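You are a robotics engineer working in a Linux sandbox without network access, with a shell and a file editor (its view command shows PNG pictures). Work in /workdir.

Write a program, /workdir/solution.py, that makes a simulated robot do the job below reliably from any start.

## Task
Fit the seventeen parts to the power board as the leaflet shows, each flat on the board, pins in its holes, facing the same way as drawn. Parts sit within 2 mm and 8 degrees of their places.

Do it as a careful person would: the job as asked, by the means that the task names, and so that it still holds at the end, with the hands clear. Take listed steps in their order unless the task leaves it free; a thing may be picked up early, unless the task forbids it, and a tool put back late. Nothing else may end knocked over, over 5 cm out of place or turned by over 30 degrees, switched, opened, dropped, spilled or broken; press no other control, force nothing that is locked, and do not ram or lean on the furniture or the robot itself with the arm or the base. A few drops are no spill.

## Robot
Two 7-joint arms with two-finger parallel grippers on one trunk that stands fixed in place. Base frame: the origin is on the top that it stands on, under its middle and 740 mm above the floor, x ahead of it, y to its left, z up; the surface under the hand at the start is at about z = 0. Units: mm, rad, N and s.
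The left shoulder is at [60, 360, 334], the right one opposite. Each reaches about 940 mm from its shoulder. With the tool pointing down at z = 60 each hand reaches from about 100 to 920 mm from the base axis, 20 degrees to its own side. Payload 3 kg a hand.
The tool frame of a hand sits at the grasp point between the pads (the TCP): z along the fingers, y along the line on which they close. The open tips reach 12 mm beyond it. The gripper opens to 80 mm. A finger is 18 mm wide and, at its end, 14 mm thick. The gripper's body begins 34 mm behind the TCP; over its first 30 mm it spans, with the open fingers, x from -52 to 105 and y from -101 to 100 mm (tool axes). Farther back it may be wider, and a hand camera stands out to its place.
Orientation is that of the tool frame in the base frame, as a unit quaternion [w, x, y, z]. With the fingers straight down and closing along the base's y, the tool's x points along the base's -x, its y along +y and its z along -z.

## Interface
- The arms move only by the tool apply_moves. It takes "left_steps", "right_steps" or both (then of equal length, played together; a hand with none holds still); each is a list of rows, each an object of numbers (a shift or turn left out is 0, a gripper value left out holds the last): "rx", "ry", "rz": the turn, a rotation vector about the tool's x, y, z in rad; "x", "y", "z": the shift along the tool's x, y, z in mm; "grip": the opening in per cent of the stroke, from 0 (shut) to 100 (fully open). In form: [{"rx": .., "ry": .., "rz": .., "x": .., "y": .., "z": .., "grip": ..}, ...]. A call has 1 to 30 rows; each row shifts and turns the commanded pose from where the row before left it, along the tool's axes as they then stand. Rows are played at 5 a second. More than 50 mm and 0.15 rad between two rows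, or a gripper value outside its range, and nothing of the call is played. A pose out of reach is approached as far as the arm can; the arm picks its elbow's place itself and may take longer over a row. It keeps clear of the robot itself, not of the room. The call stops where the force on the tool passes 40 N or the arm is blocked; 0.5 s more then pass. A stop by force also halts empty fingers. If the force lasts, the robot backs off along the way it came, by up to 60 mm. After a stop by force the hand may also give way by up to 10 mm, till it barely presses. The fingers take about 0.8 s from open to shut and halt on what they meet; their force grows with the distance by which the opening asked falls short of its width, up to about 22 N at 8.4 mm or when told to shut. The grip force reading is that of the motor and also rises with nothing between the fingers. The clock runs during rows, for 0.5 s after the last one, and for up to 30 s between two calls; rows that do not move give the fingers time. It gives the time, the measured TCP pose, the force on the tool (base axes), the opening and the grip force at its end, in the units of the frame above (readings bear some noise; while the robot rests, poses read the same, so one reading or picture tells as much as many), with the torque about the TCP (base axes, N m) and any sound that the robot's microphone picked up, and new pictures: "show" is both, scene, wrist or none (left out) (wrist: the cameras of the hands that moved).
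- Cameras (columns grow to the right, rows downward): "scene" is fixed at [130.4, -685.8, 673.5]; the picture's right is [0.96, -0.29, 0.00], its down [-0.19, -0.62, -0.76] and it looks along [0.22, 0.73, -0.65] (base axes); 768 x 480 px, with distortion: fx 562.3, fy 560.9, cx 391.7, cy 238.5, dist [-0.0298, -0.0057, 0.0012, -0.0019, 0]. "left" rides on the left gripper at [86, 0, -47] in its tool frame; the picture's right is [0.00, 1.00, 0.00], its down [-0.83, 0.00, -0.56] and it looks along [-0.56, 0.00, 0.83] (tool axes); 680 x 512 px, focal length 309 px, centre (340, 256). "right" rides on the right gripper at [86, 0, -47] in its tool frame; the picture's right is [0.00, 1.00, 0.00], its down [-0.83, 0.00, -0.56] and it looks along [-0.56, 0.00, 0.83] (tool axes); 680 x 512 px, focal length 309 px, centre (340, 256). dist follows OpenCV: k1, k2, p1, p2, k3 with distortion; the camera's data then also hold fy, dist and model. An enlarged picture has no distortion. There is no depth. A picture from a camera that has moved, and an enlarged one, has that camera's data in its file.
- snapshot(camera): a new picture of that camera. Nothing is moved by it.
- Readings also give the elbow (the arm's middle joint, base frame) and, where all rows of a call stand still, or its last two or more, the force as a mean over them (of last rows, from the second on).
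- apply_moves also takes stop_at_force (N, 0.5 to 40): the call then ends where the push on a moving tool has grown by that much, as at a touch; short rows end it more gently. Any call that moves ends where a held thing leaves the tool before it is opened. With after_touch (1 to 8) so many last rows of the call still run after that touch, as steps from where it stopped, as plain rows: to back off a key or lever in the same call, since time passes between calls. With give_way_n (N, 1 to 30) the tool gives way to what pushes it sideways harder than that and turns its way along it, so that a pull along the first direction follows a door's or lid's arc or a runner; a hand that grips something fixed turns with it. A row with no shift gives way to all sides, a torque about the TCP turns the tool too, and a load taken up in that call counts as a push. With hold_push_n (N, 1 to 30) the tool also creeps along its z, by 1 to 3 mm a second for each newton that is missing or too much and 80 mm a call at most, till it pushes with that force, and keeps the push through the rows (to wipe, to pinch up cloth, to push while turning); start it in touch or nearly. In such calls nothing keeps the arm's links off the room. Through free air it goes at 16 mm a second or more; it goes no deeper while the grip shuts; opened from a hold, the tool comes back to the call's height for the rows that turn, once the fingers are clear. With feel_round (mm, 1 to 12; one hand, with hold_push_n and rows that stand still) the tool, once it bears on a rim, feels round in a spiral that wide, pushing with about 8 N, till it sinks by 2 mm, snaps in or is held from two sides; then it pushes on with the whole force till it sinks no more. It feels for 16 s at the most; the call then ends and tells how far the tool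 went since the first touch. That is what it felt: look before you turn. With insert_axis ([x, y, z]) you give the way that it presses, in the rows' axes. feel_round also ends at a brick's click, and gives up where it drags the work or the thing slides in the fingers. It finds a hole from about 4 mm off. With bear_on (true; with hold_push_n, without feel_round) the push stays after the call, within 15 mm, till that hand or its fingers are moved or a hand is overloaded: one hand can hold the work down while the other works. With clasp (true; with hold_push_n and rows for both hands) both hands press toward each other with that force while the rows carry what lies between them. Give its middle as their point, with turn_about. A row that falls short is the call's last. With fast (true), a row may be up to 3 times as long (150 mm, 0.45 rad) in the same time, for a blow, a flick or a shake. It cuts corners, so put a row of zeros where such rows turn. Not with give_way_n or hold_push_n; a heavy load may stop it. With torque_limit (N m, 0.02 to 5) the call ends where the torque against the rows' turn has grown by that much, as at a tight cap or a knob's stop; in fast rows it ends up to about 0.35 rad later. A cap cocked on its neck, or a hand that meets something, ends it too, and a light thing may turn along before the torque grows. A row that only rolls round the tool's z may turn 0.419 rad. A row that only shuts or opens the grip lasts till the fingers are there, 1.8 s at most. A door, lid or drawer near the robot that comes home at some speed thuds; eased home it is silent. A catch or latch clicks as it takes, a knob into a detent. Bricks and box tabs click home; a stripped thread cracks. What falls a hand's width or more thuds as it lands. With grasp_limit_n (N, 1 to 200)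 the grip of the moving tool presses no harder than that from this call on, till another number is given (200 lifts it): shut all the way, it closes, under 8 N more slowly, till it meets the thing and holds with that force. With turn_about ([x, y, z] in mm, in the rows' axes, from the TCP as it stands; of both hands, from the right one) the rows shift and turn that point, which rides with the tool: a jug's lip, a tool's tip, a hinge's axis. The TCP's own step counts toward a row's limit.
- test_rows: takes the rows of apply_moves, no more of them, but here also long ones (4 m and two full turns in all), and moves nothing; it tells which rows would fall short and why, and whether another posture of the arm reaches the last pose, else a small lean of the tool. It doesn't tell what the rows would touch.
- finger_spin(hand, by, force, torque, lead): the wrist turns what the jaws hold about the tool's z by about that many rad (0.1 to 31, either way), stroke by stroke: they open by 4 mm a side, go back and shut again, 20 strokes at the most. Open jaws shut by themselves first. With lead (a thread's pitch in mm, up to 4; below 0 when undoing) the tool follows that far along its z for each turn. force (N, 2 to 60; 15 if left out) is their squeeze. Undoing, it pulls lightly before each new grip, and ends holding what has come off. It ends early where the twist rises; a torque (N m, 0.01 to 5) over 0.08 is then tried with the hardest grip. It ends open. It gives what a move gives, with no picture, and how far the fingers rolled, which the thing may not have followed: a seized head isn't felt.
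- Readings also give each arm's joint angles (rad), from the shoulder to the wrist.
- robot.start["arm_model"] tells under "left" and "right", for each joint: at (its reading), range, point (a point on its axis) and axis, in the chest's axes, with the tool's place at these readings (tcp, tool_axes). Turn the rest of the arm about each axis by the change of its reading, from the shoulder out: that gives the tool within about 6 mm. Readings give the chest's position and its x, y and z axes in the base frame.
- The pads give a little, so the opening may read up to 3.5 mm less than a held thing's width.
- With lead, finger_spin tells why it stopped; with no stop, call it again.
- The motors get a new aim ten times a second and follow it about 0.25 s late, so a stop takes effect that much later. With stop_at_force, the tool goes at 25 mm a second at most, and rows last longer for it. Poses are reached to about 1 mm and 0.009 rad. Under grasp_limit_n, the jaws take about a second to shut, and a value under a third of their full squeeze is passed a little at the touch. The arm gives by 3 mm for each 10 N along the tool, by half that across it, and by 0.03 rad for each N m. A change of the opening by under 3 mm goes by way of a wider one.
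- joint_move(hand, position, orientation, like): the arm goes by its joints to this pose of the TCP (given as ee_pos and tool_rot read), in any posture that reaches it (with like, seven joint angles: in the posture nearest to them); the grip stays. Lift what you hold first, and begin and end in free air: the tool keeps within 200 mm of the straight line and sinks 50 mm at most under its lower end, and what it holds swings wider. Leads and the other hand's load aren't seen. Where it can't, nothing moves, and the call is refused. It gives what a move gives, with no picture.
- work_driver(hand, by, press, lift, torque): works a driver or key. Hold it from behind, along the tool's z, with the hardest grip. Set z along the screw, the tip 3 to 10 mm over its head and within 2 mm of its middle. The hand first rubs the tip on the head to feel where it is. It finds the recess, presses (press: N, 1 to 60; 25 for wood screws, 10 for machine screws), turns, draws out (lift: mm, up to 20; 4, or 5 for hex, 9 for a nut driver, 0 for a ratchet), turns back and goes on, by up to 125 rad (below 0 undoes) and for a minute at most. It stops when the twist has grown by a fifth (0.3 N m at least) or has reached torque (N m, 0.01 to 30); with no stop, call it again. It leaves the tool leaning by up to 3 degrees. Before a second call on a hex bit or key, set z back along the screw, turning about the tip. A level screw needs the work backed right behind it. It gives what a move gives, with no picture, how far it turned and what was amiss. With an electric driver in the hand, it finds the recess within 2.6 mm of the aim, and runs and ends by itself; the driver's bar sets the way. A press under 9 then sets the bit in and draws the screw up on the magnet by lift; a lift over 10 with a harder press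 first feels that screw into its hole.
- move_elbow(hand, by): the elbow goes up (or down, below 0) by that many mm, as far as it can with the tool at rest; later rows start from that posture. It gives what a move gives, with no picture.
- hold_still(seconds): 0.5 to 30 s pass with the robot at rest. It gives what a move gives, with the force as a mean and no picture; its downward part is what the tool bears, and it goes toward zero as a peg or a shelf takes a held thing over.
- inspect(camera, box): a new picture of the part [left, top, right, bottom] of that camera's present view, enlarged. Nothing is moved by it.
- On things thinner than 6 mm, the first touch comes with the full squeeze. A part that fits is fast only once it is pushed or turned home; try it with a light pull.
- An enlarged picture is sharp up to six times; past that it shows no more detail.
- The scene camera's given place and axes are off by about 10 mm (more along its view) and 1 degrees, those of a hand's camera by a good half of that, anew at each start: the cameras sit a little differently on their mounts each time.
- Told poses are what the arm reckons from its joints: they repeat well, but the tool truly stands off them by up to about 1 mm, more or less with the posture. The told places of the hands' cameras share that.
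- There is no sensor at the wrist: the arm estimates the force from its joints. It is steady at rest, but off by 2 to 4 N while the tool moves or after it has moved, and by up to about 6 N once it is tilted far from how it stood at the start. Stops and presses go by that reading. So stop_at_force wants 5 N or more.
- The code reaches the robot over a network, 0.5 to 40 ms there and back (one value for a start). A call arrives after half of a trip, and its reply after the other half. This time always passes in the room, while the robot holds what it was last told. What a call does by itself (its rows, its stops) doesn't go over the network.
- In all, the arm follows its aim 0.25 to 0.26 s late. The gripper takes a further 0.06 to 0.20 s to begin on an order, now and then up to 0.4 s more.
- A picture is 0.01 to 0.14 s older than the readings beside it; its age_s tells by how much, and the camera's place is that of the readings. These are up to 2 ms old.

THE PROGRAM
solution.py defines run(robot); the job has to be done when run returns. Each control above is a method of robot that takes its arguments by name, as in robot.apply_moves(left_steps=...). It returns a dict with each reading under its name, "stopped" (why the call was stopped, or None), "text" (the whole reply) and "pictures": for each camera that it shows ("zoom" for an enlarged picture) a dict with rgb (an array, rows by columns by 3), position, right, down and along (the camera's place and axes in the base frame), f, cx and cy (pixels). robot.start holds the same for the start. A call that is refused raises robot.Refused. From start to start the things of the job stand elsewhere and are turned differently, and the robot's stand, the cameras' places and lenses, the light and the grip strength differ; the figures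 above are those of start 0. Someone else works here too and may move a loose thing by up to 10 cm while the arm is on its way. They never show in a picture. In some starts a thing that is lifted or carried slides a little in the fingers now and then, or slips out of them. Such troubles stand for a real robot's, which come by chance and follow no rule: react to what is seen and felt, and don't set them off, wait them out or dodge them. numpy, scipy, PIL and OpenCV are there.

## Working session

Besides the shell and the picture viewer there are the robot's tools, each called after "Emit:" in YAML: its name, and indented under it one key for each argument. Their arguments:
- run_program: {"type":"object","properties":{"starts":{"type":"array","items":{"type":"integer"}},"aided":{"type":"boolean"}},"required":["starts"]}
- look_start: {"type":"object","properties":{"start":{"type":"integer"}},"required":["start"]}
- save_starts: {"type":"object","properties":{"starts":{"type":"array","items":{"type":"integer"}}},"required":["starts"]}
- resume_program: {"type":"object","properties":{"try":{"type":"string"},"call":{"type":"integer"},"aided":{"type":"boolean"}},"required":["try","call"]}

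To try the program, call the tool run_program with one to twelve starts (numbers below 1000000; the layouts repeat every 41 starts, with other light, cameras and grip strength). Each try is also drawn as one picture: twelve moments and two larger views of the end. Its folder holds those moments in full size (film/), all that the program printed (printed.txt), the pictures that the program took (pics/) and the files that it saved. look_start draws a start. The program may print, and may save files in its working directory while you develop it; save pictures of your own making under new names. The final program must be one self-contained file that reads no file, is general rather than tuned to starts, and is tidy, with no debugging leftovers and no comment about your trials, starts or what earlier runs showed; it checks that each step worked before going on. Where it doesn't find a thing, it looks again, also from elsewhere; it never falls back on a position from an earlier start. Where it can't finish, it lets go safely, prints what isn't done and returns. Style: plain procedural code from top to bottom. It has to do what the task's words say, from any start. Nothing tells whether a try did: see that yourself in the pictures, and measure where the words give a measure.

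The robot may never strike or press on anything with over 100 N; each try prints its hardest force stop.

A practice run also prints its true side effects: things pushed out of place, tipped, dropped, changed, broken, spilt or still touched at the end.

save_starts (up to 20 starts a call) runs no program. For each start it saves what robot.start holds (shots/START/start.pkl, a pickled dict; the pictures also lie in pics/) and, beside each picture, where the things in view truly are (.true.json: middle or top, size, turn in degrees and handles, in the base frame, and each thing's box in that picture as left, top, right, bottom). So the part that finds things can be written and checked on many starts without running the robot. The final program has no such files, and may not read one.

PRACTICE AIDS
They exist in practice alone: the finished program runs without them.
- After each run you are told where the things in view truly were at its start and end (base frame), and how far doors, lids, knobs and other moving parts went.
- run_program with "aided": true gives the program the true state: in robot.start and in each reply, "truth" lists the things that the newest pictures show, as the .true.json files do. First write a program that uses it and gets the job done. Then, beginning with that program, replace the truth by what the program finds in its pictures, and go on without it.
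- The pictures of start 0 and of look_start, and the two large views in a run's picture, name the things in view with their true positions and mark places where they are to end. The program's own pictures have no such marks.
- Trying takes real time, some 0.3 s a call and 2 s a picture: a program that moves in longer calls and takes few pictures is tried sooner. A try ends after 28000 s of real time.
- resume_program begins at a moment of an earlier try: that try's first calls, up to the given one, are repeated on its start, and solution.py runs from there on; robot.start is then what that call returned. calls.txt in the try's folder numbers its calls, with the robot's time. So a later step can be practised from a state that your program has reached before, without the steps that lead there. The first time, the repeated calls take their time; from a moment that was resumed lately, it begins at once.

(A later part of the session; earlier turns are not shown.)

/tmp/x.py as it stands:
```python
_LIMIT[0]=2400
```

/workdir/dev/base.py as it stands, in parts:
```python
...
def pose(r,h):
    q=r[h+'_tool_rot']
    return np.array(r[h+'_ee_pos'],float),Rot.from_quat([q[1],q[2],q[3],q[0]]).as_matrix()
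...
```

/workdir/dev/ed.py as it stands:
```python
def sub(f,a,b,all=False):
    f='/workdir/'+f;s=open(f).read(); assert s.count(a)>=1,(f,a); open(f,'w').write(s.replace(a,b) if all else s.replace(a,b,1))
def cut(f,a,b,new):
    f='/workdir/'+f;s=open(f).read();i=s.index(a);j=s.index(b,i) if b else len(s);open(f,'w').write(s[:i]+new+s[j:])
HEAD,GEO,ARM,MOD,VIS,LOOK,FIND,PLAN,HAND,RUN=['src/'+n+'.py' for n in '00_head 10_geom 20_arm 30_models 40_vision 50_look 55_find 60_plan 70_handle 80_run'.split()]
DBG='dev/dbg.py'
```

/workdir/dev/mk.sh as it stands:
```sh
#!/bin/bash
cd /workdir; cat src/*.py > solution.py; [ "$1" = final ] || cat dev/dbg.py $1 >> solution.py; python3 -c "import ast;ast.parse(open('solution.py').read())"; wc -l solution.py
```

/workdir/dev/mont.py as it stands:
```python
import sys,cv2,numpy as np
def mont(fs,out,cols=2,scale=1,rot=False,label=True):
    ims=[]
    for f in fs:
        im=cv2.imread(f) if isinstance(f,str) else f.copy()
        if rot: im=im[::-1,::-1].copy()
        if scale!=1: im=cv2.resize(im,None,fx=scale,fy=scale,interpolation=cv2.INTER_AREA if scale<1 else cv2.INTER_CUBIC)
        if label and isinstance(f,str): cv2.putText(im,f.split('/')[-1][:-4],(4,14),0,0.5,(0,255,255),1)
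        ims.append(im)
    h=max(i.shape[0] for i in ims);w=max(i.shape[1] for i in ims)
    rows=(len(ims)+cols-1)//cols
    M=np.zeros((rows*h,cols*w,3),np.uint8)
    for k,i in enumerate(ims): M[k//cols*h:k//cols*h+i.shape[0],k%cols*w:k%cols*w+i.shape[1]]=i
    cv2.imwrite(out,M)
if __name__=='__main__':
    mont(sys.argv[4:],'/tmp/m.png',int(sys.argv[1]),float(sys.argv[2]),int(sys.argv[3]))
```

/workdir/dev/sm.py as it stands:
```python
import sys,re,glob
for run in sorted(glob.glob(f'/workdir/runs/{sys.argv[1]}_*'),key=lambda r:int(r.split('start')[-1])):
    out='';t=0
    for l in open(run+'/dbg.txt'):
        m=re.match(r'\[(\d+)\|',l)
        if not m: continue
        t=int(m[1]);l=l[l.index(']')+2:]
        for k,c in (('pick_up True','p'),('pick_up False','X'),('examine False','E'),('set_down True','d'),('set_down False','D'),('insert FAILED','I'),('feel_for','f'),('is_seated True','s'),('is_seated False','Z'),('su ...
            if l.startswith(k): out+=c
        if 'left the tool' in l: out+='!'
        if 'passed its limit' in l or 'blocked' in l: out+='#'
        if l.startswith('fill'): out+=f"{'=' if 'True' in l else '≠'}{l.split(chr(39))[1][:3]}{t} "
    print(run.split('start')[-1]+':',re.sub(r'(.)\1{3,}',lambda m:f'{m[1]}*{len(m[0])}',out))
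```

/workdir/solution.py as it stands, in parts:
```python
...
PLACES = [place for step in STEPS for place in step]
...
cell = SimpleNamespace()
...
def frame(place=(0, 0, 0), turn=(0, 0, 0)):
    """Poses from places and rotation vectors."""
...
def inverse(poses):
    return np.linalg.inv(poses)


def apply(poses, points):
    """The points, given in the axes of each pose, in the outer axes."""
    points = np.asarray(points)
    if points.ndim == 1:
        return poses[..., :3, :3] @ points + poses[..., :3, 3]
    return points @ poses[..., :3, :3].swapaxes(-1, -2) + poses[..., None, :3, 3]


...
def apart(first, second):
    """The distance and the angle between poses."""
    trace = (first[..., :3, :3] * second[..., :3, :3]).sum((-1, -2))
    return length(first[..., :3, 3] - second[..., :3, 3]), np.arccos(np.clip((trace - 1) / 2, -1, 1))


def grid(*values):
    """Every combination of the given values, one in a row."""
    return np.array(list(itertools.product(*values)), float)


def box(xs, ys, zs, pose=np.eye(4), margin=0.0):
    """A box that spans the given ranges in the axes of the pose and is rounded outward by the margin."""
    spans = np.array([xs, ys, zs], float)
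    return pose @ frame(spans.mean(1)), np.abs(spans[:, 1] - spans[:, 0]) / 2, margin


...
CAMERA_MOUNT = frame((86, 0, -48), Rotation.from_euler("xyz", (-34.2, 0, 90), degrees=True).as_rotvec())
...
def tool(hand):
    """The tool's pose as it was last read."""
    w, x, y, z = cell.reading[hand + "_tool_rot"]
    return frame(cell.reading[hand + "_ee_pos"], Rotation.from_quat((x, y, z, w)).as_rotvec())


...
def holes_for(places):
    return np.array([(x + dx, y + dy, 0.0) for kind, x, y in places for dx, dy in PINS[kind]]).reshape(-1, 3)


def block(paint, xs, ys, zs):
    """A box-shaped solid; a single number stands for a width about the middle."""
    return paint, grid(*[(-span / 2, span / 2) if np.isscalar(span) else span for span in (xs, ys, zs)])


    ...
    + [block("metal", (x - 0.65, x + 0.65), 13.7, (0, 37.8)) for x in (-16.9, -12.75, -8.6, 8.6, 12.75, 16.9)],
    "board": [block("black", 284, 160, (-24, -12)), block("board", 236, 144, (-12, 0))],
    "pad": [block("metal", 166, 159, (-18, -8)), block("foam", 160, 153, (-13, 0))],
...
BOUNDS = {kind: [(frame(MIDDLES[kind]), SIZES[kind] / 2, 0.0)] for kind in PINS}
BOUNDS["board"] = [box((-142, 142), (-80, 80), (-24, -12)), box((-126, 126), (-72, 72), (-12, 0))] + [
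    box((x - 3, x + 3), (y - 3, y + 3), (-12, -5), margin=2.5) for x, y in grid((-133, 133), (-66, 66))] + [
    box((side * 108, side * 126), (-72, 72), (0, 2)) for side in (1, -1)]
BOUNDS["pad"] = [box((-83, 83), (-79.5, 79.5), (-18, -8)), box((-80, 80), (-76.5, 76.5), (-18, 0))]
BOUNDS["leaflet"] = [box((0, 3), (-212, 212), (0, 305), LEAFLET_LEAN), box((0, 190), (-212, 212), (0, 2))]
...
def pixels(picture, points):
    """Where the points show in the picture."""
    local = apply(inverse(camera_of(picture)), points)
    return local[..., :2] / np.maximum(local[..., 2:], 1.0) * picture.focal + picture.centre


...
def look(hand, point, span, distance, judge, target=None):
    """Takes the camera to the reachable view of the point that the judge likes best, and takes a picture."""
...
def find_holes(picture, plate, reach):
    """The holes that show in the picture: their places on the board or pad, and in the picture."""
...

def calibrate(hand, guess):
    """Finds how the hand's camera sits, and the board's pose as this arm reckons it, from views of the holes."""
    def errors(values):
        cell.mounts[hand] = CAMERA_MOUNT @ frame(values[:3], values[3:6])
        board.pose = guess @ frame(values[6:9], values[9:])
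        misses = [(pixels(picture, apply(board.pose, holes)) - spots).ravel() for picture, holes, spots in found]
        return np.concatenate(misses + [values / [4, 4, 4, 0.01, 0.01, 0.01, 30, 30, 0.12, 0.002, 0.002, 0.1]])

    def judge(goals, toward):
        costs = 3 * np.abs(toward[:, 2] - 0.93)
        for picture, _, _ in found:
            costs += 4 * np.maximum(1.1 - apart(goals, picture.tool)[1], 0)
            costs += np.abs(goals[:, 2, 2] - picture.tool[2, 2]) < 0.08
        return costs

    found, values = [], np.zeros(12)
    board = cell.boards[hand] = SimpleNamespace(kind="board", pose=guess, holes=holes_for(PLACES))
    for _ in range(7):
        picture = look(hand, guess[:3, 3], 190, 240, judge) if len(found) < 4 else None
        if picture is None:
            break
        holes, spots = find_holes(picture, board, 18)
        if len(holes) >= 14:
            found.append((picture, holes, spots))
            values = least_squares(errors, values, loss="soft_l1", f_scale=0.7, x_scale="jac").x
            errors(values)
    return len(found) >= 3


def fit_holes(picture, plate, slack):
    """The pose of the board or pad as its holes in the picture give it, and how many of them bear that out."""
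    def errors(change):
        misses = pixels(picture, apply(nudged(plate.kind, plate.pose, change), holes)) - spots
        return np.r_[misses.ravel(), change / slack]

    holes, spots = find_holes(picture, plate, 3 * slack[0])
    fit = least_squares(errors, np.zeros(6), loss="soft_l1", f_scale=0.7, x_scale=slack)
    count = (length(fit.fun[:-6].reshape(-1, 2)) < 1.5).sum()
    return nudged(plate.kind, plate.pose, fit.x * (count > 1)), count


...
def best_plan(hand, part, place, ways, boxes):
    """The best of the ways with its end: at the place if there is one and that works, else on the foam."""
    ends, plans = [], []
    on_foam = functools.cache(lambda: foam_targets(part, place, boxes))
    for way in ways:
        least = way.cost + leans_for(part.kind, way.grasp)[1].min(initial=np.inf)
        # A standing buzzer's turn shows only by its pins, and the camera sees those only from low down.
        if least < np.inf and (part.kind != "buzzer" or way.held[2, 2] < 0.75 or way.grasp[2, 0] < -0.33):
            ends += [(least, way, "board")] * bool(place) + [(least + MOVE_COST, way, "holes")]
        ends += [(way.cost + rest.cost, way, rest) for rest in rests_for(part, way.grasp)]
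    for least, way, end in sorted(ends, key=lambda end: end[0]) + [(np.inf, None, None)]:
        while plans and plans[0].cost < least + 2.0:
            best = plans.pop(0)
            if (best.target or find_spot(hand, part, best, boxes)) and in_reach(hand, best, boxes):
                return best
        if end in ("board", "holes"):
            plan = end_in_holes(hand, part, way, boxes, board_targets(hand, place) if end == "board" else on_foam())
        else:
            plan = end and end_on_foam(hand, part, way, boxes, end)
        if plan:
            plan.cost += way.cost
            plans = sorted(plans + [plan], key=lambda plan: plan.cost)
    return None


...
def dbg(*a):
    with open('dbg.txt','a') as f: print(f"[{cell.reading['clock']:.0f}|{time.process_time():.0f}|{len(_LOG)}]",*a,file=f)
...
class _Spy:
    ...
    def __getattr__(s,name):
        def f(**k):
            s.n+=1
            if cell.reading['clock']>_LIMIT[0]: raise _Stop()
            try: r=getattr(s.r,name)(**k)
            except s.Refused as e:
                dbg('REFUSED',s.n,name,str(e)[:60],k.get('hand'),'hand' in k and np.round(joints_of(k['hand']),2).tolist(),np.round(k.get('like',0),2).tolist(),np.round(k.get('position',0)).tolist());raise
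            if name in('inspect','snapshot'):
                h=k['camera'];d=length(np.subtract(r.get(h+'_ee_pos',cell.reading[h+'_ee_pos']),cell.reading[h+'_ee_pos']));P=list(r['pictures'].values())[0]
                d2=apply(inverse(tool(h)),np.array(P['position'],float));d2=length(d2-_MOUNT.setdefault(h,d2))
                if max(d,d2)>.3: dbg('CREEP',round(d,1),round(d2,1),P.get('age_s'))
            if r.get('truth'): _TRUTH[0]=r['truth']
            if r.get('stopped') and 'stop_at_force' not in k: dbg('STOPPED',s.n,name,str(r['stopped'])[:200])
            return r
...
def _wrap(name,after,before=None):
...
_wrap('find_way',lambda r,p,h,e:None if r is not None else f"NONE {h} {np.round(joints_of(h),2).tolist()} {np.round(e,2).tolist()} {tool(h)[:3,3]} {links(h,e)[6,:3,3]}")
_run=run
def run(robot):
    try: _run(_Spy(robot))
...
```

```bash
cd /workdir; cp -r src /tmp/src_bak6; cat > /tmp/e.py <<'EOF'
exec(open('/workdir/dev/ed.py').read())
sub(MOD,'block("black", 284, 160, (-24, -12))','block("black", 280, 156, (-24, -8))')
cut(MOD,'BOUNDS["board"] = ','BOUNDS["pad"]','''BOUNDS["board"] = [box((-140, 140), (-78, 78), (-24, -8)), box((-125, 125), (-72, 72), (-12, 0))]
BOUNDS["board"] += [box((side * 108, side * 125), (-72, 72), (0, 2)) for side in (1, -1)]
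BOUNDS["board"] += [box((x - 2.5, x + 2.5), (y - 2.5, y + 2.5), (-8, -4.2), margin=2.5)
                    for x, y in grid((-132, 132), (-68, 68))]
''')
cut(LOOK,'def calibrate(','def fit_holes(','''def calibrate(hand, guess):
    """Finds how the hand's camera sits, and the board's pose as this arm reckons it, from views of the holes."""
    def assume(values):
        cell.mounts[hand] = CAMERA_MOUNT @ frame(values[:3], values[3:6])
        board.pose = guess @ frame(values[6:9], values[9:])

    def errors(values):
        assume(values)
        misses = [(pixels(picture, apply(board.pose, holes)) - spots).ravel() for picture, holes, spots in found]
        return np.concatenate(misses + [values / [4, 4, 9, 0.01, 0.01, 0.01, 30, 30, 0.002, 0.002, 0.002, 0.1]])

    def judge(goals, toward):
        costs = 3 * np.abs(toward[:, 2] - 0.93)
        for picture in pictures:
            costs += 4 * np.maximum(1.1 - apart(goals, picture.tool)[1], 0)
            costs += np.abs(goals[:, 2, 2] - picture.tool[2, 2]) < 0.08
        return costs

    pictures, found, values = [], [], np.zeros(12)
    board = cell.boards[hand] = SimpleNamespace(kind="board", pose=guess, holes=holes_for(PLACES))
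    while len(found) < 4 and len(pictures) < 9:
        picture, sightings = look(hand, guess[:3, 3], 190, 240, judge), []
        if picture is None:
            break
        pictures.append(picture)
        # The camera may sit far off along its view, and the holes then seem to lie wider or closer.
        for depth in (0,) if found else range(-24, 25, 8):
            assume(values + depth * np.eye(12)[2])
            sightings.append(find_holes(picture, board, 24))
        holes, spots = max(sightings, key=lambda sighting: len(sighting[0]))
        if len(holes) >= 14:
            found.append((picture, holes, spots))
            values = least_squares(errors, values, loss="soft_l1", f_scale=0.7, x_scale="jac").x
        assume(values)
    return len(found) >= 3


''')
sub(PLAN,'''        # A standing buzzer's turn shows only by its pins, and the camera sees those only from low down.
        if least < np.inf and (part.kind != "buzzer" or way.held[2, 2] < 0.75 or way.grasp[2, 0] < -0.33):''','''        # A buzzer's turn shows only by its pins, and the camera sees those only from low down.
        if least < np.inf and (part.kind != "buzzer" or way.grasp[2, 0] < -0.33):''')
cut(DBG,"            if name in('inspect','snapshot'):","            if r.get('truth')","")
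sub(DBG,"if r.get('stopped') and 'stop_at_force' not in k: dbg('STOPPED',s.n,name,str(r['stopped'])[:200])",
"""if r.get('stopped') and ('stop_at_force' not in k or '40' in str(r['stopped'])) and 'feel_round' not in k: dbg('STOPPED',s.n,name,str(r['stopped'])[:200])
            if r.get('stopped'):
                with open('stops.txt','a') as f_: print(s.n,round(r['clock']),_TAG[0],r['stopped'],r.get('left_contact_force'),r.get('right_contact_force'),[l for l in r['text'].split('\\n') if l.startswith('stops so')],file=f_)""")
sub(DBG,"_run=run\n","_wrap('calibrate',lambda r,p,h,g:f\"{r} {h} {(inverse(CAMERA_MOUNT)@cell.mounts[h])[:3,3]} {cell.boards[h].pose[:3,3]}\")\n_run=run\n")
EOF
python3 /tmp/e.py; echo "_LIMIT[0]=2600" > /tmp/x.py; dev/mk.sh /tmp/x.py; python3 -c "import ast;ast.parse(open('solution.py').read())"; grep -n -i "stop" runs/026_start12/calls.txt | head -20; cat runs/026_start12/printed.txt | tail -5
```

```text
2214 solution.py
All seventeen parts are fitted.
1224 111 234
```

Emit:
run_program:
  starts: [15,18,19,20,21,22]
  aided: true

```text
start 15: the program ran to its end; ended at 1534 s after 1264 calls; force stops 1, the hardest at 41 N; side effects: none; picture: runs/027_start15/film.png
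truly, at the start (base frame, mm): heat sink middle [466.0, -8.0, 7.0], turned 15.0 degrees; transformer middle [397.0, 98.0, 18.0], turned -101.0 degrees; striped relay middle [467.0, -56.0, 8.0], turned 98.0 degrees; striped relay middle [411.0, -243.0, 11.0], turned 14.0 degrees; terminal block middle [421.0, -78.0, 7.0], turned -157.0 degrees; terminal block middle [406.0, -353.0, 7.0], turned -93.0 degrees; can capacitor middle [320.0, -646.0, 11.0], turned 170.0 degrees; can capacitor middle [156.0, -462.0, 32.0], turned 42.0 degrees; ring choke middle [451.0, -627.0, 15.0], turned 70.0 degrees; film capacitor middle [360.0, -435.0, 12.0], turned 50.0 degrees; film capacitor middle [353.0, -659.0, 6.0], turned 19.0 degrees; round buzzer middle [231.0, -491.0, 22.0], turned 131.0 degrees; wide white socket middle [429.0, -268.0, 5.0], turned 11.0 degrees; small red socket middle [415.0, -511.0, 5.0], turned 163.0 degrees; leaflet middle [581.0, -321.0, 133.0], turned -96.0 degrees; pink kitting pad middle [199.0, -529.0, 9.0], turned -65.0 degrees
truly, at the end (base frame, mm): heat sink middle [363.0, -246.0, 41.0], turned -90.0 degrees; heat sink middle [363.0, -192.0, 41.0], turned -90.0 degrees; transformer middle [361.0, -302.0, 37.0], turned -90.0 degrees; striped relay middle [312.0, -226.0, 30.0], turned -90.0 degrees; striped relay middle [312.0, -264.0, 30.0], turned -90.0 degrees; striped relay middle [312.0, -188.0, 30.0], turned -90.0 degrees; terminal block middle [263.0, -264.0, 30.0], turned -90.0 degrees; terminal block middle [263.0, -226.0, 30.0], turned -90.0 degrees; terminal block middle [263.0, -188.0, 30.0], turned -91.0 degrees; can capacitor middle [364.0, -355.0, 38.0], turned -93.0 degrees; can capacitor middle [324.0, -377.0, 38.0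], turned -91.0 degrees; ring choke middle [312.0, -302.0, 35.0], turned 90.0 degrees; film capacitor middle [267.0, -302.0, 32.0], turned 90.0 degrees; film capacitor middle [267.0, -334.0, 32.0], turned -90.0 degrees; round buzzer middle [315.0, -338.0, 28.0], turned -90.0 degrees; wide white socket middle [286.0, -375.0, 28.0], turned 90.0 degrees
All seventeen parts are fitted.
1534 169 302

start 18: the program ran to its end; ended at 2601 s after 2109 calls; force stops 0; side effects: none; picture: runs/027_start18/film.png
truly, at the start (base frame, mm): heat sink middle [208.0, -62.0, 7.0], turned 163.0 degrees; heat sink middle [338.0, -208.0, 20.0], turned 31.0 degrees; transformer middle [179.0, -260.0, 18.0], turned 64.0 degrees; striped relay middle [439.0, -4.0, 11.0], turned -1.0 degrees; striped relay middle [177.0, -46.0, 11.0], turned -94.0 degrees; striped relay middle [382.0, 20.0, 11.0], turned -108.0 degrees; terminal block middle [285.0, -216.0, 12.0], turned -78.0 degrees; terminal block middle [221.0, -108.0, 7.0], turned -19.0 degrees; terminal block middle [428.0, -305.0, 7.0], turned -123.0 degrees; ring choke middle [426.0, -470.0, 15.0], turned -88.0 degrees; film capacitor middle [419.0, -699.0, 6.0], turned 140.0 degrees; film capacitor middle [184.0, -469.0, 6.0], turned 86.0 degrees; round buzzer middle [364.0, -770.0, 8.0], turned 159.0 degrees; wide white socket middle [323.0, -527.0, 9.0], turned -6.0 degrees; small red socket middle [406.0, -410.0, 5.0], turned 91.0 degrees; leaflet middle [582.0, -333.0, 133.0], turned -92.0 degrees
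truly, at the end (base frame, mm): heat sink middle [207.0, -62.0, 7.0], turned 163.0 degrees; heat sink middle [350.0, -212.0, 7.0], turned 1.0 degrees; transformer middle [179.0, -260.0, 18.0], turned 64.0 degrees; striped relay middle [312.0, -288.0, 30.0], turned -90.0 degrees; striped relay middle [312.0, -364.0, 30.0], turned -90.0 degrees; striped relay middle [312.0, -326.0, 30.0], turned -90.0 degrees; terminal block middle [263.0, -288.0, 30.0], turned -90.0 degrees; terminal block middle [263.0, -364.0, 30.0], turned -90.0 degrees; terminal block middle [265.0, -142.0, 24.0], turned 87.0 degrees; ring choke middle [426.0, -470.0, 15.0], turned -88.0 degrees; film capacitor middle [419.0, -699.0, 6.0], turned 140.0 degrees; film capacitor middle [184.0, -469.0, 6.0], turned 86.0 degrees; round buzzer middle [315.0, -438.0, 28.0], turned -90.0 degrees; wide white socket middle [286.0, -475.0, 28.0], turned 90.0 degrees; small red socket middle [257.0, -475.0, 28.0], turned 90.0 degrees; pink kitting pad middle [318.0, -104.0, 9.0], turned -93.0 degrees
limit
2602 421 583

start 19: the program ran to its end; ended at 1308 s after 1085 calls; force stops 0; side effects: none; picture: runs/027_start19/film.png
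truly, at the start (base frame, mm): heat sink middle [395.0, 167.0, 19.0], turned 144.0 degrees; heat sink middle [461.0, 258.0, 7.0], turned 7.0 degrees; transformer middle [196.0, 332.0, 18.0], turned -136.0 degrees; striped relay middle [180.0, 263.0, 11.0], turned -150.0 degrees; striped relay middle [416.0, 13.0, 8.0], turned 141.0 degrees; terminal block middle [329.0, 398.0, 7.0], turned -38.0 degrees; terminal block middle [463.0, 356.0, 7.0], turned -130.0 degrees; terminal block middle [385.0, 237.0, 24.0], turned -96.0 degrees; can capacitor middle [327.0, -350.0, 11.0], turned 174.0 degrees; can capacitor middle [381.0, -385.0, 11.0], turned -53.0 degrees; ring choke middle [280.0, -375.0, 15.0], turned 121.0 degrees; film capacitor middle [428.0, -143.0, 13.0], turned -28.0 degrees; film capacitor middle [222.0, -69.0, 10.0], turned 170.0 degrees; round buzzer middle [364.0, -374.0, 8.0], turned -4.0 degrees; wide white socket middle [200.0, -304.0, 9.0], turned 160.0 degrees; leaflet middle [567.0, -11.0, 133.0], turned -95.0 degrees
truly, at the end (base frame, mm): heat sink middle [363.0, 108.0, 41.0], turned -90.0 degrees; heat sink middle [363.0, 54.0, 41.0], turned -90.0 degrees; transformer middle [361.0, -2.0, 37.0], turned -90.0 degrees; striped relay middle [312.0, 74.0, 30.0], turned -90.0 degrees; striped relay middle [312.0, 112.0, 30.0], turned -90.0 degrees; striped relay middle [312.0, 36.0, 30.0], turned -90.0 degrees; terminal block middle [263.0, 36.0, 30.0], turned -89.0 degrees; terminal block middle [263.0, 74.0, 30.0], turned -90.0 degrees; terminal block middle [263.0, 112.0, 30.0], turned -90.0 degrees; can capacitor middle [364.0, -55.0, 38.0], turned -90.0 degrees; can capacitor middle [324.0, -77.0, 38.0], turned -89.0 degrees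; ring choke middle [312.0, -2.0, 35.0], turned -90.0 degrees; film capacitor middle [267.0, -2.0, 32.0], turned 90.0 degrees; film capacitor middle [267.0, -34.0, 32.0], turned -90.0 degrees; round buzzer middle [315.0, -38.0, 28.0], turned -92.0 degrees; wide white socket middle [286.0, -75.0, 28.0], turned -90.0 degrees
All seventeen parts are fitted.
1308 158 245

start 20: the program ran to its end; ended at 2600 s after 2102 calls; force stops 1, the hardest at 40 N; side effects: pw terminal1 is still touched; picture: runs/027_start20/film.png
truly, at the start (base frame, mm): heat sink middle [348.0, 13.0, 7.0], turned 161.0 degrees; transformer middle [192.0, -281.0, 13.0], turned 88.0 degrees; striped relay middle [233.0, -199.0, 8.0], turned 174.0 degrees; striped relay middle [260.0, -26.0, 11.0], turned -19.0 degrees; striped relay middle [429.0, -114.0, 11.0], turned -124.0 degrees; terminal block middle [408.0, -255.0, 7.0], turned -180.0 degrees; terminal block middle [187.0, -409.0, 7.0], turned -127.0 degrees; can capacitor middle [180.0, -651.0, 11.0], turned -22.0 degrees; can capacitor middle [380.0, -748.0, 11.0], turned 0.0 degrees; ring choke middle [210.0, -629.0, 15.0], turned 137.0 degrees; film capacitor middle [412.0, -562.0, 6.0], turned -38.0 degrees; film capacitor middle [320.0, -730.0, 26.0], turned -163.0 degrees; round buzzer middle [419.0, -476.0, 8.0], turned -136.0 degrees; wide white socket middle [304.0, -533.0, 9.0], turned -128.0 degrees; small red socket middle [415.0, -663.0, 5.0], turned 86.0 degrees; pink kitting pad middle [331.0, -132.0, 9.0], turned -93.0 degrees
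truly, at the end (base frame, mm): heat sink middle [145.0, -64.0, 7.0], turned -92.0 degrees; heat sink middle [348.0, 13.0, 7.0], turned 161.0 degrees; transformer middle [192.0, -281.0, 13.0], turned 88.0 degrees; striped relay middle [312.0, -364.0, 30.0], turned -90.0 degrees; striped relay middle [312.0, -288.0, 30.0], turned -90.0 degrees; striped relay middle [312.0, -326.0, 30.0], turned -90.0 degrees; terminal block middle [263.0, -364.0, 30.0], turned -90.0 degrees; terminal block middle [278.0, -119.0, 33.0], turned 86.0 degrees; terminal block middle [263.0, -288.0, 30.0], turned -90.0 degrees; can capacitor middle [180.0, -651.0, 11.0], turned -22.0 degrees; can capacitor middle [380.0, -748.0, 11.0], turned 0.0 degrees; ring choke middle [210.0, -629.0, 15.0], turned 137.0 degrees; film capacitor middle [412.0, -562.0, 6.0], turned -38.0 degrees; film capacitor middle [320.0, -730.0, 26.0], turned -163.0 degrees; round buzzer middle [315.0, -438.0, 28.0], turned -92.0 degrees; wide white socket middle [286.0, -475.0, 28.0], turned -90.0 degrees
limit
2600 485 576

start 21: the program ran to its end; ended at 1312 s after 1120 calls; force stops 0; side effects: none; picture: runs/027_start21/film.png
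truly, at the start (base frame, mm): heat sink middle [353.0, 392.0, 7.0], turned 21.0 degrees; heat sink middle [402.0, 223.0, 19.0], turned -90.0 degrees; transformer middle [229.0, 425.0, 18.0], turned 173.0 degrees; striped relay middle [205.0, 310.0, 11.0], turned -102.0 degrees; striped relay middle [233.0, 362.0, 11.0], turned -43.0 degrees; striped relay middle [368.0, 338.0, 24.0], turned 10.0 degrees; terminal block middle [296.0, 175.0, 9.0], turned 0.0 degrees; terminal block middle [450.0, 343.0, 7.0], turned -105.0 degrees; terminal block middle [174.0, 208.0, 7.0], turned -40.0 degrees; can capacitor middle [175.0, 39.0, 11.0], turned -17.0 degrees; can capacitor middle [324.0, -131.0, 18.0], turned -74.0 degrees; ring choke middle [217.0, -135.0, 11.0], turned 157.0 degrees; film capacitor middle [211.0, -102.0, 6.0], turned -172.0 degrees; film capacitor middle [167.0, -66.0, 6.0], turned 115.0 degrees; round buzzer middle [136.0, -202.0, 8.0], turned 58.0 degrees; wide white socket middle [433.0, -313.0, 9.0], turned -132.0 degrees
truly, at the end (base frame, mm): heat sink middle [363.0, 54.0, 41.0], turned -89.0 degrees; heat sink middle [363.0, 108.0, 41.0], turned -90.0 degrees; transformer middle [361.0, -2.0, 37.0], turned -90.0 degrees; striped relay middle [312.0, 74.0, 30.0], turned -90.0 degrees; striped relay middle [312.0, 36.0, 30.0], turned -90.0 degrees; striped relay middle [312.0, 112.0, 30.0], turned -90.0 degrees; terminal block middle [263.0, 112.0, 30.0], turned -89.0 degrees; terminal block middle [263.0, 74.0, 30.0], turned -90.0 degrees; terminal block middle [263.0, 36.0, 30.0], turned -90.0 degrees; can capacitor middle [364.0, -55.0, 38.0], turned -93.0 degrees; can capacitor middle [324.0, -77.0, 38.0], turned -92.0 degrees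; ring choke middle [312.0, -2.0, 35.0], turned 90.0 degrees; film capacitor middle [267.0, -34.0, 32.0], turned -90.0 degrees; film capacitor middle [267.0, -2.0, 32.0], turned -90.0 degrees; round buzzer middle [315.0, -38.0, 28.0], turned 87.0 degrees; wide white socket middle [286.0, -75.0, 28.0], turned -92.0 degrees
All seventeen parts are fitted.
1312 191 261

start 22: the program ran to its end; ended at 1817 s after 1465 calls; force stops 0; side effects: none; picture: runs/027_start22/film.png
truly, at the start (base frame, mm): heat sink middle [234.0, 213.0, 19.0], turned -23.0 degrees; heat sink middle [394.0, 282.0, 12.0], turned -81.0 degrees; transformer middle [174.0, 185.0, 18.0], turned 42.0 degrees; striped relay middle [198.0, 116.0, 11.0], turned 32.0 degrees; striped relay middle [415.0, 109.0, 11.0], turned 45.0 degrees; striped relay middle [424.0, 54.0, 11.0], turned -157.0 degrees; terminal block middle [475.0, 349.0, 7.0], turned 120.0 degrees; terminal block middle [382.0, 367.0, 7.0], turned 102.0 degrees; terminal block middle [404.0, 242.0, 7.0], turned 93.0 degrees; can capacitor middle [421.0, -329.0, 11.0], turned -61.0 degrees; can capacitor middle [212.0, -96.0, 11.0], turned -90.0 degrees; ring choke middle [179.0, -246.0, 15.0], turned -172.0 degrees; film capacitor middle [207.0, -263.0, 6.0], turned -170.0 degrees; film capacitor middle [410.0, -127.0, 6.0], turned -93.0 degrees; round buzzer middle [247.0, -138.0, 8.0], turned -178.0 degrees; wide white socket middle [449.0, -225.0, 9.0], turned 139.0 degrees
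truly, at the end (base frame, mm): heat sink middle [363.0, 108.0, 41.0], turned -89.0 degrees; heat sink middle [363.0, 54.0, 41.0], turned -90.0 degrees; transformer middle [361.0, -2.0, 37.0], turned -90.0 degrees; striped relay middle [312.0, 36.0, 30.0], turned -90.0 degrees; striped relay middle [312.0, 112.0, 30.0], turned -90.0 degrees; striped relay middle [312.0, 74.0, 30.0], turned -90.0 degrees; terminal block middle [263.0, 112.0, 30.0], turned -90.0 degrees; terminal block middle [263.0, 36.0, 30.0], turned -90.0 degrees; terminal block middle [263.0, 74.0, 30.0], turned -90.0 degrees; can capacitor middle [364.0, -55.0, 38.0], turned -87.0 degrees; can capacitor middle [324.0, -77.0, 38.0], turned -91.0 degrees; ring choke middle [312.0, -2.0, 35.0], turned -90.0 degrees; film capacitor middle [267.0, -34.0, 32.0], turned -91.0 degrees; film capacitor middle [267.0, -2.0, 32.0], turned 91.0 degrees; round buzzer middle [315.0, -38.0, 28.0], turned 90.0 degrees; wide white socket middle [286.0, -75.0, 28.0], turned 90.0 degrees
All seventeen parts are fitted.
1817 209 343
```

```bash
cd /workdir; python3 dev/sm.py 027; grep -n "====" runs/027_start18/dbg.txt | cut -c1-120; grep -h calibrate runs/027_*/dbg.txt; grep -h STOPPED runs/027_*/dbg.txt
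```

```text
15: VhhpRfs#hpRs=buz290 pdps=whi380 pdps=red464 sss!Xpdps=ter587 ps=ter635 pdpsp!Ipsps=ter796 ssspZ=rel844 pZ=rel886 pdEpZ=rel986 s*6ps=cho1033 ps=fil1071 pdpsps=fil1194 s*6ps=tra1242 pRs=can1288 ps=can1338 s*9pdpfs=hea1443 psps=hea1511 s*17
18: Vps=buz187 pRRs=whi232 pdps=red307 ssspdEpIIfhsps=ter475 pdpsps=ter605 pdpspspspspspspspIIspspsps≠ter979 sspfspspspspspspspspspIIspsps≠ter1354 sspspspspspIIspspspspspspsps≠ter1678 sspspspfspspspspspspspIIspsps≠ter2035 ps=rel2066 ps=rel2099 ps=rel2140 s*5pspspspspIIspfspspspspspsps≠ter2485 s*5pspspsps
19: Vpdps=buz225 wpdps=whi327 pfs=red374 sssps=ter432 ps=ter480 pdpsps=ter587 sssps=rel637 ps=rel668 pdps=rel758 s*6ps=cho814 pdpZ=fil917 ps=fil952 s*6ps=tra997 ps=can1042 ps=can1099 s*9pdps=hea1202 pdpfs=hea1282 s*17
20: VpRsps=buz234 pRf#I=whi297 ps=red343 sssps=ter380 pdp!IVps=ter609 pdpspspspspspspspspspsps≠ter940 sspspspspspspspspspspspsps≠ter1250 sspspspfspspspspspspfhspffIspIIsps≠ter1666 sspspspspspspspspspspspsps≠ter1976 ps=rel2012 ps=rel2049 pdpRs=rel2131 s*5pspspspspspspspspspspIIsps≠ter2475 s*5pspspspsp
21: Vps=buz199 pdps=whi268 pdps=red343 ssspdpZ=ter439 pdpRs=ter526 pdpspRRs=ter641 ssshps=rel707 ps=rel740 pRs=rel778 s*6pdps=cho857 pdps=fil928 ps=fil968 s*6ps=tra1023 ps=can1057 pdps=can1151 s*9ps=hea1208 pfsps=hea1288 s*17
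22: Vpdp!Ips=buz282 pdps=whi359 pdps=red444 sssp!DpdVEpffIffIdXpZ=ter873 ps=ter911 pRdpsps=ter1033 sssps=rel1074 ps=rel1107 pfs=rel1163 s*6pfs=cho1212 pdps=fil1279 pdps=fil1352 s*6ps=tra1403 pdps=can1495 pspffIffIsps=can1657 s*9pdps=hea1743 pRRs=hea1791 s*17
15:[187|53|41] fill ==== True ('buzzer', 58, 0)
30:[232|56|50] fill ==== True ('white socket', 95, -29)
48:[307|61|63] fill ==== True ('red socket', 95, -58)
97:[475|78|101] fill ==== True ('terminal block', -92, -52)
125:[605|98|121] fill ==== True ('terminal block', -16, -52)
245:[979|161|200] fill ==== False ('terminal block', -54, -52)
372:[1354|218|286] fill ==== False ('terminal block', -54, -52)
496:[1678|272|367] fill ==== False ('terminal block', -54, -52)
621:[2035|327|448] fill ==== False ('terminal block', -54, -52)
633:[2066|330|456] fill ==== True ('relay', -92, -3)
645:[2099|332|464] fill ==== True ('relay', -54, -3)
657:[2140|335|472] fill ==== True ('relay', -16, -3)
787:[2485|393|556] fill ==== False ('terminal block', -54, -52)
[28|4|6] calibrate True right [-2.  -5.6  4.1] [ 314.9 -280.2   24. ]
[52|5|10] calibrate True left [ 4.   1.6 16.5] [ 315.8 -280.    24. ]
[30|4|6] calibrate True right [-0.7  1.3 -6.4] [ 315.1 -380.    24. ]
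[56|5|10] calibrate True left [-0.4  4.4 -6. ] [ 316.1 -379.8   24. ]
[26|4|6] calibrate True right [-2.3  2.3  0.7] [315.   19.9  24. ]
[46|5|10] calibrate True left [-2.7 -1.7  6.6] [315.   20.2  24. ]
[33|3|6] calibrate True right [ 2.6 -5.   3.8] [ 315.3 -379.9   24. ]
[58|5|10] calibrate True left [ 1.3  4.8 11.4] [ 315.2 -379.9   24. ]
[25|4|6] calibrate True right [-1.5 -8.  -1.1] [314.9  19.9  24. ]
[45|5|10] calibrate True left [-1.4  0.5  5.4] [315.4  20.1  24. ]
[27|4|6] calibrate True right [-2.3  6.7  2. ] [315.   19.9  24. ]
[47|5|10] calibrate True left [3.  0.3 5.6] [314.9  20.1  24. ]
[260|45|49] STOPPED 176 apply_moves stopped in row 30 (right hand): the force on the tool passed its limit at 41 N (the readings are from after the stop); the commanded pose is now the measured one
[505|66|90] STOPPED 372 apply_moves stopped in row 1 (right hand): the held thing left the tool; the commanded pose is now the measured one
[717|91|131] STOPPED 558 joint_move stopped (right hand): the held thing left the tool; the commanded pose is now the measured one
[442|68|88] STOPPED 354 joint_move stopped (right hand): the held thing left the tool; the commanded pose is now the measured one
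[223|45|43] STOPPED 168 joint_move stopped (right hand): the held thing left the tool; the commanded pose is now the measured one
[480|67|92] STOPPED 399 joint_move stopped (left hand): the held thing left the tool; the commanded pose is now the measured one
```

```bash
cd /workdir; sed -n 98,175p runs/027_start18/dbg.txt | cut -c1-190; cat runs/027_start20/stops.txt | grep -v "touch_down\|press_home" | cut -c1-330 | head
```

```text
[475|78|101] -- move 384 termin[223, -106, 7]t90y-19
[487|82|104] examine True r termin[217, -105, 6]t90y-11 q0.72 l66 moved [6.0, 8.0] ERR[0.3, 0.4, -0.6]t-0y-1
[503|85|105] pick_up True #393 lay2 c33.7 w22/30 t-11,-0>-11 q[0.68] w19.4
[503|85|106] measure_hold [] [-10.7, 1.2, 12.6, -3.7, 25.7, 3.7] ERR[11.3, 8.9, -10.6]t-3y26
[503|85|106] plan_end lay2 c14.2 w20/20 t-36,-5>-34
[519|85|106] set_down True termin[352, -57, 24]t90y-92
[519|85|106] -- move 416 termin[352, -57, 24]t90y-92
[531|90|109] examine True r termin[347, -43, 24]t90y-117 q0.69 l59 moved [15.0, 25.0] ERR[0.1, 0.3, -0.5]t0y1
[545|91|110] pick_up True #425 PAD c13.8 w23/23 t-38,0>46 l-6 q[0.66] w22.0
[545|91|111] measure_hold [] [-0.1, -0.2, -0.0, -0.0, 0.0, -0.0] ERR[0.0, 0.5, -0.4]t0y-0
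[545|91|111] plan_end PAD c10.8 w22/22 t-38,0>46 l-6
[555|91|112] fit_holes 6 [-0.2  0.1 -0. ]
[555|92|113] measure_hold [] [-0.1, 0.0, -0.1, 0.0, 0.1, -0.0] ERR[0.3, -0.0, -0.1]t-0y-0
[560|92|113] touch_down [0.3 0.2 0.5] F[-0.2, -0.8, 4.5] 
[560|92|114] measure_hold [] [-0.0, 0.0, 0.2, 0.0, -0.1, -0.0] ERR[0.2, -0.1, -0.9]t1y-0
[563|92|115] is_seated True [0.85, 0.83] ERR[-0.2, -0.1, 0.3]t0y-0
[563|92|115] -- move 452 termin[260, -67, 27]t0y90
[585|97|116] pick_up True #452 BOARD c7.8 w23/23 t23,0>22 l-0 q[0.78] w22.1
[585|97|117] measure_hold [] [-0.4, -0.1, 0.0, 0.0, -0.4, -0.0] ERR[0.8, 0.5, -1.0]t-1y-0
[585|97|117] plan_end BOARD c6.4 w23/23 t23,0>23 l-0
[585|97|117] low_way NONE
[596|97|118] fit_holes 20 [ 0.  -0.2  0.9]
[596|98|119] measure_hold [] [0.0, 0.0, 0.1, -0.0, -0.0, 0.0] ERR[1.2, -0.4, -0.1]t-1y-0
[600|98|119] touch_down [-0.2  0.8  0.5] F[1.9, -0.9, -0.3] 
[600|98|120] measure_hold [] [0.1, -0.0, -0.2, 0.0, -0.2, -0.0] ERR[1.4, 0.3, -0.4]t-1y-0
[602|98|120] press_home [ 0.2 -0.2 -0.6] F[1.4, -0.5, 1.7] w22.1
[605|98|121] is_seated True [0.77, 0.78] ERR[1.2, 0.0, 1.1]t0y0
[605|98|121] fill ==== True ('terminal block', -16, -52)
[605|98|121] -- move 479 termin[431, -305, 7]t89y-122
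[616|99|123] examine True l termin[430, -306, 7]t91y-123 q0.75 l60 moved [0.0, 2.0] ERR[0.6, 0.7, -0.4]t1y-0
[627|100|124] pick_up True #486 lay2 c14.9 w23/23 t3,-0>4 q[0.78] w22.1
[627|100|125] measure_hold [] [-0.1, -0.1, 0.1, -0.0, -0.1, 0.0] ERR[1.3, 0.3, 0.5]t1y-0
[627|100|125] plan_end lay2 c14.2 w23/23 t3,0>4
[636|101|125] touch_down [-0.  -0.1 -0.3] F[0.4, -1.2, 1.5] stop
[639|101|125] set_down True termin[352, -117, 24]t90y-60
[639|101|125] -- move 506 termin[352, -117, 24]t90y-60
[656|104|128] examine True r termin[352, -117, 25]t90y-60 q0.70 l62 moved [0.0, 1.0] ERR[0.6, 0.6, -0.5]t0y1
[668|105|129] pick_up True #517 PAD c13.1 w23/23 t53,0>-32 l6 q[0.79] w22.0
[668|105|130] measure_hold [] [-0.4, -0.0, -0.3, -0.0, 0.3, 0.0] ERR[0.3, 0.7, 0.2]t1y-0
[668|105|130] plan_end PAD c10.1 w22/22 t53,0>-32 l6
[679|105|131] fit_holes 15 [ 0.3 -0.4 -0. ]
[679|105|132] measure_hold [] [-0.6, -0.0, 0.5, -0.0, 0.3, 0.0] ERR[-0.7, 0.2, 0.1]t1y1
[683|106|132] touch_down [0.1 0.2 0.7] F[-2.2, -0.8, 3.3] 
[683|106|133] measure_hold [] [0.0, 0.0, 0.1, -0.0, 0.1, 0.0] ERR[-0.2, 0.1, -0.6]t1y-0
[686|106|134] is_seated True [0.77, 0.64] ERR[-0.5, 0.1, 0.3]t0y-0
[686|106|134] -- move 544 termin[260, -112, 27]t0y90
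[709|111|135] pick_up True #544 PAD c8.0 w13/13 t0,0>-0 l0 q[0.7] w12.2
[709|111|136] measure_hold [] [-0.4, -0.2, -0.2, 0.0, 0.2, 0.0] ERR[-0.2, 0.2, -0.2]t-1y-1
[709|111|136] plan_end PAD c7.1 w13/13 t-0,-0>-0 l0
[711|111|137] fit_holes 21 [1.1 0.1 0.2]
[711|112|138] measure_hold [] [-0.1, -0.0, 0.1, 0.0, 0.0, 0.0] ERR[0.6, -0.0, -0.3]t-1y-0
[716|112|138] touch_down [0.6 0.1 0.7] F[-0.4, 0.4, 2.4] stop
[716|112|139] measure_hold [] [0.1, 0.0, 0.1, 0.0, 0.7, 0.0] ERR[0.3, 0.2, -0.0]t-0y-0
[718|112|140] is_seated True [0.71, 0.7] ERR[0.3, 0.3, 0.5]t0y-0
[718|112|140] -- move 567 termin[261, -112, 27]t0y90
[734|117|141] pick_up True #567 PAD c8.0 w23/23 t-0,0>-0 l0 q[0.76] w22.3
[734|118|142] measure_hold [] [-0.5, -0.1, 0.4, 0.0, 0.3, -0.0] ERR[1.3, -0.2, 0.1]t1y-0
[734|118|142] plan_end PAD c7.1 w23/23 t-1,-0>-1 l0
[736|118|143] fit_holes 11 [ 0.9 -0.4  0.4]
[736|118|144] measure_hold [] [-1.2, 0.1, 0.9, 0.0, 0.3, -0.0] ERR[2.1, -0.1, -0.8]t0y-0
[740|118|144] touch_down [ 1.2 -0.1  1.3] F[4.8, 0.8, 2.6] 
[740|118|145] measure_hold [] [-0.0, 0.0, 0.0, 0.0, 0.3, -0.0] ERR[1.5, 0.5, -1.2]t-1y-0
[743|119|146] is_seated True [0.68, 0.44] ERR[1.5, 0.5, 0.7]t0y1
[743|119|146] -- move 587 termin[261, -112, 27]t0y90
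[765|123|147] pick_up True #587 PAD c9.0 w13/13 t-0,-0>-0 l0 q[0.75] w12.1
[765|123|148] measure_hold [] [-0.3, -0.1, 0.2, 0.0, 0.9, -0.0] ERR[0.1, -0.5, -0.4]t1y-0
[765|124|148] plan_end PAD c7.5 w13/13 t-1,0>-1 l0
[768|124|149] fit_holes 19 [ 1. -0. -0.]
[768|124|150] measure_hold [] [-0.2, -0.0, 0.1, 0.0, 0.2, -0.0] ERR[0.6, 0.9, -0.2]t0y-0
[772|124|150] touch_down [ 0.2 -0.1  1.2] F[-0.5, -1.0, 2.0] stop
[772|124|151] measure_hold [] [-0.1, 0.0, 0.1, 0.0, 0.1, -0.0] ERR[0.5, 0.2, 0.1]t0y-0
[775|124|152] is_seated True [0.81, 0.81] ERR[0.5, 0.2, 0.3]t0y-0
[775|124|152] -- move 610 termin[261, -67, 27]t0y90
[797|130|153] pick_up True #610 PAD c8.2 w23/23 t0,-0>-0 l0 q[0.79] w22.3
[797|130|154] measure_hold [] [-0.3, -0.1, 0.3, 0.0, -0.2, -0.0] ERR[0.2, 0.4, 0.1]t0y-0
[797|130|154] plan_end PAD c7.1 w23/23 t0,0>0 l-0
[799|130|155] fit_holes 15 [ 1.2 -0.  -0.1]
[799|130|156] measure_hold [] [-0.2, -0.0, 0.2, -0.0, -0.2, 0.0] ERR[0.2, 0.0, -0.2]t0y-0
211 281 feel_for_holes stopped in row 4 (right hand): the force on the tool passed its limit at 40 N (the readings are from after the stop); the commanded pose is now the measured one [-1.6, -0.3, -1.0] [0.3, 1.3, 1.7] ['stops so far: 1, the hardest at 40 N']
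354 443 insert stopped (right hand): the held thing left the tool; the commanded pose is now the measured one [-0.1, 0.1, -0.6] [0.4, 2.1, -0.6] ['stops so far: 1, the hardest at 40 N']
1082 1339 feel_for_holes stopped in row 4 (left hand): it sank and bears again, or is held from two sides; the commanded pose is now the measured one [0.2, 1.7, 0.2] [2.5, 2.5, 1.1] ['stops so far: 1, the hardest at 40 N']
```

```bash
cd /workdir; cat dev/lib.py | head -80; cat dev/t6.py
```

```text
import glob,sys,os,pickle,time,json
os.environ.setdefault('OMP_NUM_THREADS','1');os.environ.setdefault('OPENBLAS_NUM_THREADS','1')
for _f in sorted(glob.glob('/workdir/src/*.py')): exec(compile(open(_f).read(),_f,'exec'))
cv2.setNumThreads(1)
sys.path.insert(0,'/workdir/dev')
from mont import mont
np.set_printoptions(suppress=True,precision=2,linewidth=170)
def init():
    cell.wall=610;cell.barred={h:[] for h in HANDS};cell.refuted=[];cell.tried=[];cell.fixtures=[];cell.parts=[];cell.unknown=[];cell.load={h:None for h in HANDS}
    cell.mounts={h:CAMERA_MOUNT for h in HANDS};cell.tints={h:np.ones(3)*100 for h in HANDS}
    if not hasattr(cell,'models'): cell.models={k:build_model(k) for k in SOLIDS}
    cell.random=np.random.default_rng(0);map_ground()
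def loadpics(run):
    out=[]
    for e in pickle.load(open(f'/workdir/runs/{run}/log.pkl','rb')):
        if e['hand'] not in HANDS: continue
        if 'r' in e: cell.reading=e['r'];e['tool']=tool(e['hand']);e['width']=width_of(e['hand'])
        c=e['cam']
        out.append(SimpleNamespace(hand=e['hand'],tool=e['tool'],opening=e['width'],focal=c['f'],centre=np.array([c['cx'],c['cy']])-.5,rgb=cv2.imread(f'/workdir/runs/{run}/'+e['file'])[:,:,::-1].copy(),tag=e['tag'],file=e['file'],e=e))
    return out
def overlay(pic,things,point=None,reach=32,size=340,color=(255,0,255),bright=1.0):
    im=np.clip(pic.rgb[:,:,::-1]*bright,0,255).astype(np.uint8).copy();z=1;lo=np.zeros(2)
    if point is not None:
        s=pic.focal/apply(inverse(camera_of(pic)),point)[2];z=size/(2*reach*s);lo=pixels(pic,point)-reach*s
        im=cv2.warpAffine(im,np.array([[z,0,-lo[0]*z],[0,z,-lo[1]*z]]),(size,size),flags=cv2.INTER_CUBIC)
    for t in things:
        e=outline(cell.models[t.kind],apply(inverse(t.pose),camera_of(pic)[:3,3]))
        uv=np.round((pixels(pic,apply(t.pose,e[:,:3]))-lo)*z).astype(int)
        ok=(uv>=0).all(1)&(uv[:,0]<im.shape[1])&(uv[:,1]<im.shape[0]);im[uv[ok,1],uv[ok,0]]=color
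    return im[::-1,::-1].copy()
def desc(t):
    c=apply(t.pose,[0,0,(SIZES[t.kind][2]-4.5)/2*(t.kind in PINS)])
    return f"{t.kind[:8]:8s} {np.round(c,1)} yaw {np.degrees(np.arctan2(t.pose[1,0],t.pose[0,0])):.1f} tilt {np.degrees(np.arccos(np.clip(t.pose[2,2],-1,1))):.1f}"+(f" s {t.score:.0f} q {t.quality:.2f} lead {t.lead:.0f}" if hasattr(t,'lead') else '')
def label(im,s):
    cv2.putText(im,s,(3,12),0,0.4,(0,255,255),1);return im
NAME={'heat sink':'heat sink','transformer':'transformer','striped relay':'relay','terminal block':'terminal block','can capacitor':'can capacitor','ring choke':'choke','film capacitor':'film capacitor','round buzzer':'buzzer','wide white socket':'white socket','small red socket':'red socket'}
RUNS={s:f'{"009" if s in(4,9,11) else "010"}_start{s}' for s in range(12)}
def loadrun(run):
    init()
    for k,v in pickle.load(open(f'/workdir/runs/{run}/cell.pkl','rb')).items(): setattr(cell,k,v)
    if not hasattr(cell.fixtures[0],'holes'):
        cell.fixtures[0].holes=holes_for(PLACES)
        for p in cell.fixtures[1:3]: p.pose=p.pose@frame((0,0,18),(0,0,-np.pi/2));p.holes=np.zeros((0,3))
        cell.boards={h:SimpleNamespace(kind='board',pose=b,holes=holes_for(PLACES)) for h,b in cell.boards.items()}
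    cell.unknown=cell.unknown[:1];map_ground();return loadpics(run)
def errs(f,t):
    c=apply(f.pose,[0,0,(SIZES[f.kind][2]-4.5)/2]);d=c-t['centre']
    tilt=np.degrees(np.arccos(np.clip(f.pose[2,2],-1,1)))-t.get('tilt',0)
    per=360 if f.kind in POLAR_KINDS else 180
    y=(np.degrees(np.arctan2(f.pose[1,0],f.pose[0,0]))-t['yaw']+per/2)%per-per/2
    return d,tilt,(0 if f.kind=='buzzer' or abs(f.pose[2,0])>.9 else y)
def fake():
    cell.reading={'clock':0}
    for h in HANDS:
        T=links(h,PARKED)[6];x,y,z,w=Rotation.from_matrix(T[:3,:3]).as_quat()
        cell.reading.update({h+'_joint angles':PARKED,h+'_ee_pos':T[:3,3],h+'_tool_rot':[w,x,y,z],h+'_grip_width':80})
def loadstate(run,n):
    init();d,r=pickle.load(open(f'/workdir/runs/{run}/state{n}.pkl','rb'));vars(cell).update(d);cell.reading=r;map_ground()
_s=open('/workdir/dev/dbg.py').read();exec(_s[_s.index('def pdesc'):].split('\n#--')[0])
def near(p): return min(cell.parts,key=lambda t:length(middle_of(t)[:2]-p[:2]))
def at(run,n):
    "picture n of a run with the known things of that moment"
    if getattr(at,'run',None)!=run:
        init()
        for k,v in pickle.load(open(f'/workdir/runs/{run}/cell.pkl','rb')).items(): setattr(cell,k,v)
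        at.run=run;at.L=pickle.load(open(f'/workdir/runs/{run}/log.pkl','rb'));map_ground()
    e=at.L[n];c=e['cam'];cell.parts=list(e['parts'])
    if any(np.abs(f.pose-p).max()>.01 for f,p in zip(cell.fixtures,e['fixtures'])):
        for f,p in zip(cell.fixtures,e['fixtures']): f.pose=p
        map_ground()
    return SimpleNamespace(hand=e['hand'],tool=e['tool'],opening=e['width'],focal=c['f'],centre=np.array([c['cx'],c['cy']])-.5,rgb=cv2.imread(f'/workdir/runs/{run}/'+e['file'])[:,:,::-1].copy(),tag=e['tag'],e=e)
def fit_pad_holes(pad, pictures):
    """Finds which kit's holes a pad has and just where they lie, from the picture that shows it best."""
    picture = min(pictures, key=lambda picture: length(pixels(picture, pad.pose[:3, 3]) - (340, 256)))
    kits = [SimpleNamespace(kind="pad", pose=pad.pose, holes=holes_for(kit)) for kit in KITS]
    poses, counts = zip(*[fit_holes(picture, kit, (3, 3, 0.1, 1e-4, 1e-4, 0.03)) for kit in kits])
    if max(counts) > 5:
        pad.pose, pad.holes = poses[np.argmax(counts)], kits[np.argmax(counts)].holes

exec(open('/workdir/dev/lib.py').read())
_s=open('/workdir/dev/dbg.py').read();exec(_s[_s.index('def pdesc'):].split('\n#--')[0])
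from multiprocessing import Pool
def one(s):
    loadrun(RUNS[s]);cell.fixtures,cell.parts=pickle.load(open(f'/tmp/parts{s}.pkl','rb'));map_ground();fake();out=[]
    for f in cell.parts: f.laid=False;cell.tried=[];f.place=None
    for pl in PLACES:
        f=[f for f in cell.parts if f.kind==pl[0] and not f.place][0];t0=time.time();r=[];bc=99
        for h in hands_for(middle_of(f)):
            p=plan_move(h,f,pl);r.append(h[0]+' '+pdesc(p));bc=min(bc,p.cost-7*max(moves_left(f.pose[2,2])-2,0) if p else 99)
            ideal=p is not None and ((p.target.plate.kind=='pad') if p.target else moves_left(p.rest.up[2]))<moves_left(f.pose[2,2])
            if ideal: break
        out.append((s,ideal,p,f"{s} {f.kind[:8]:8s} {middle_of(f).round()} t{np.degrees(np.arccos(f.pose[2,2])):.0f} {r} {time.time()-t0:.1f}s",time.time()-t0,bc))
        f.pose=seat_of('left',pl);f.place=pl
    return out
S=[int(a) for a in sys.argv[2:]] or range(12)
R=sum(Pool(2).map(one,S,1),[])
for r in R:
    if sys.argv[1]=='all' or sys.argv[1]=='bad' and not r[1] or r[5]>21: print(r[3])
print(len(R),sum(r[1] for r in R),np.mean([r[4] for r in R]))
```

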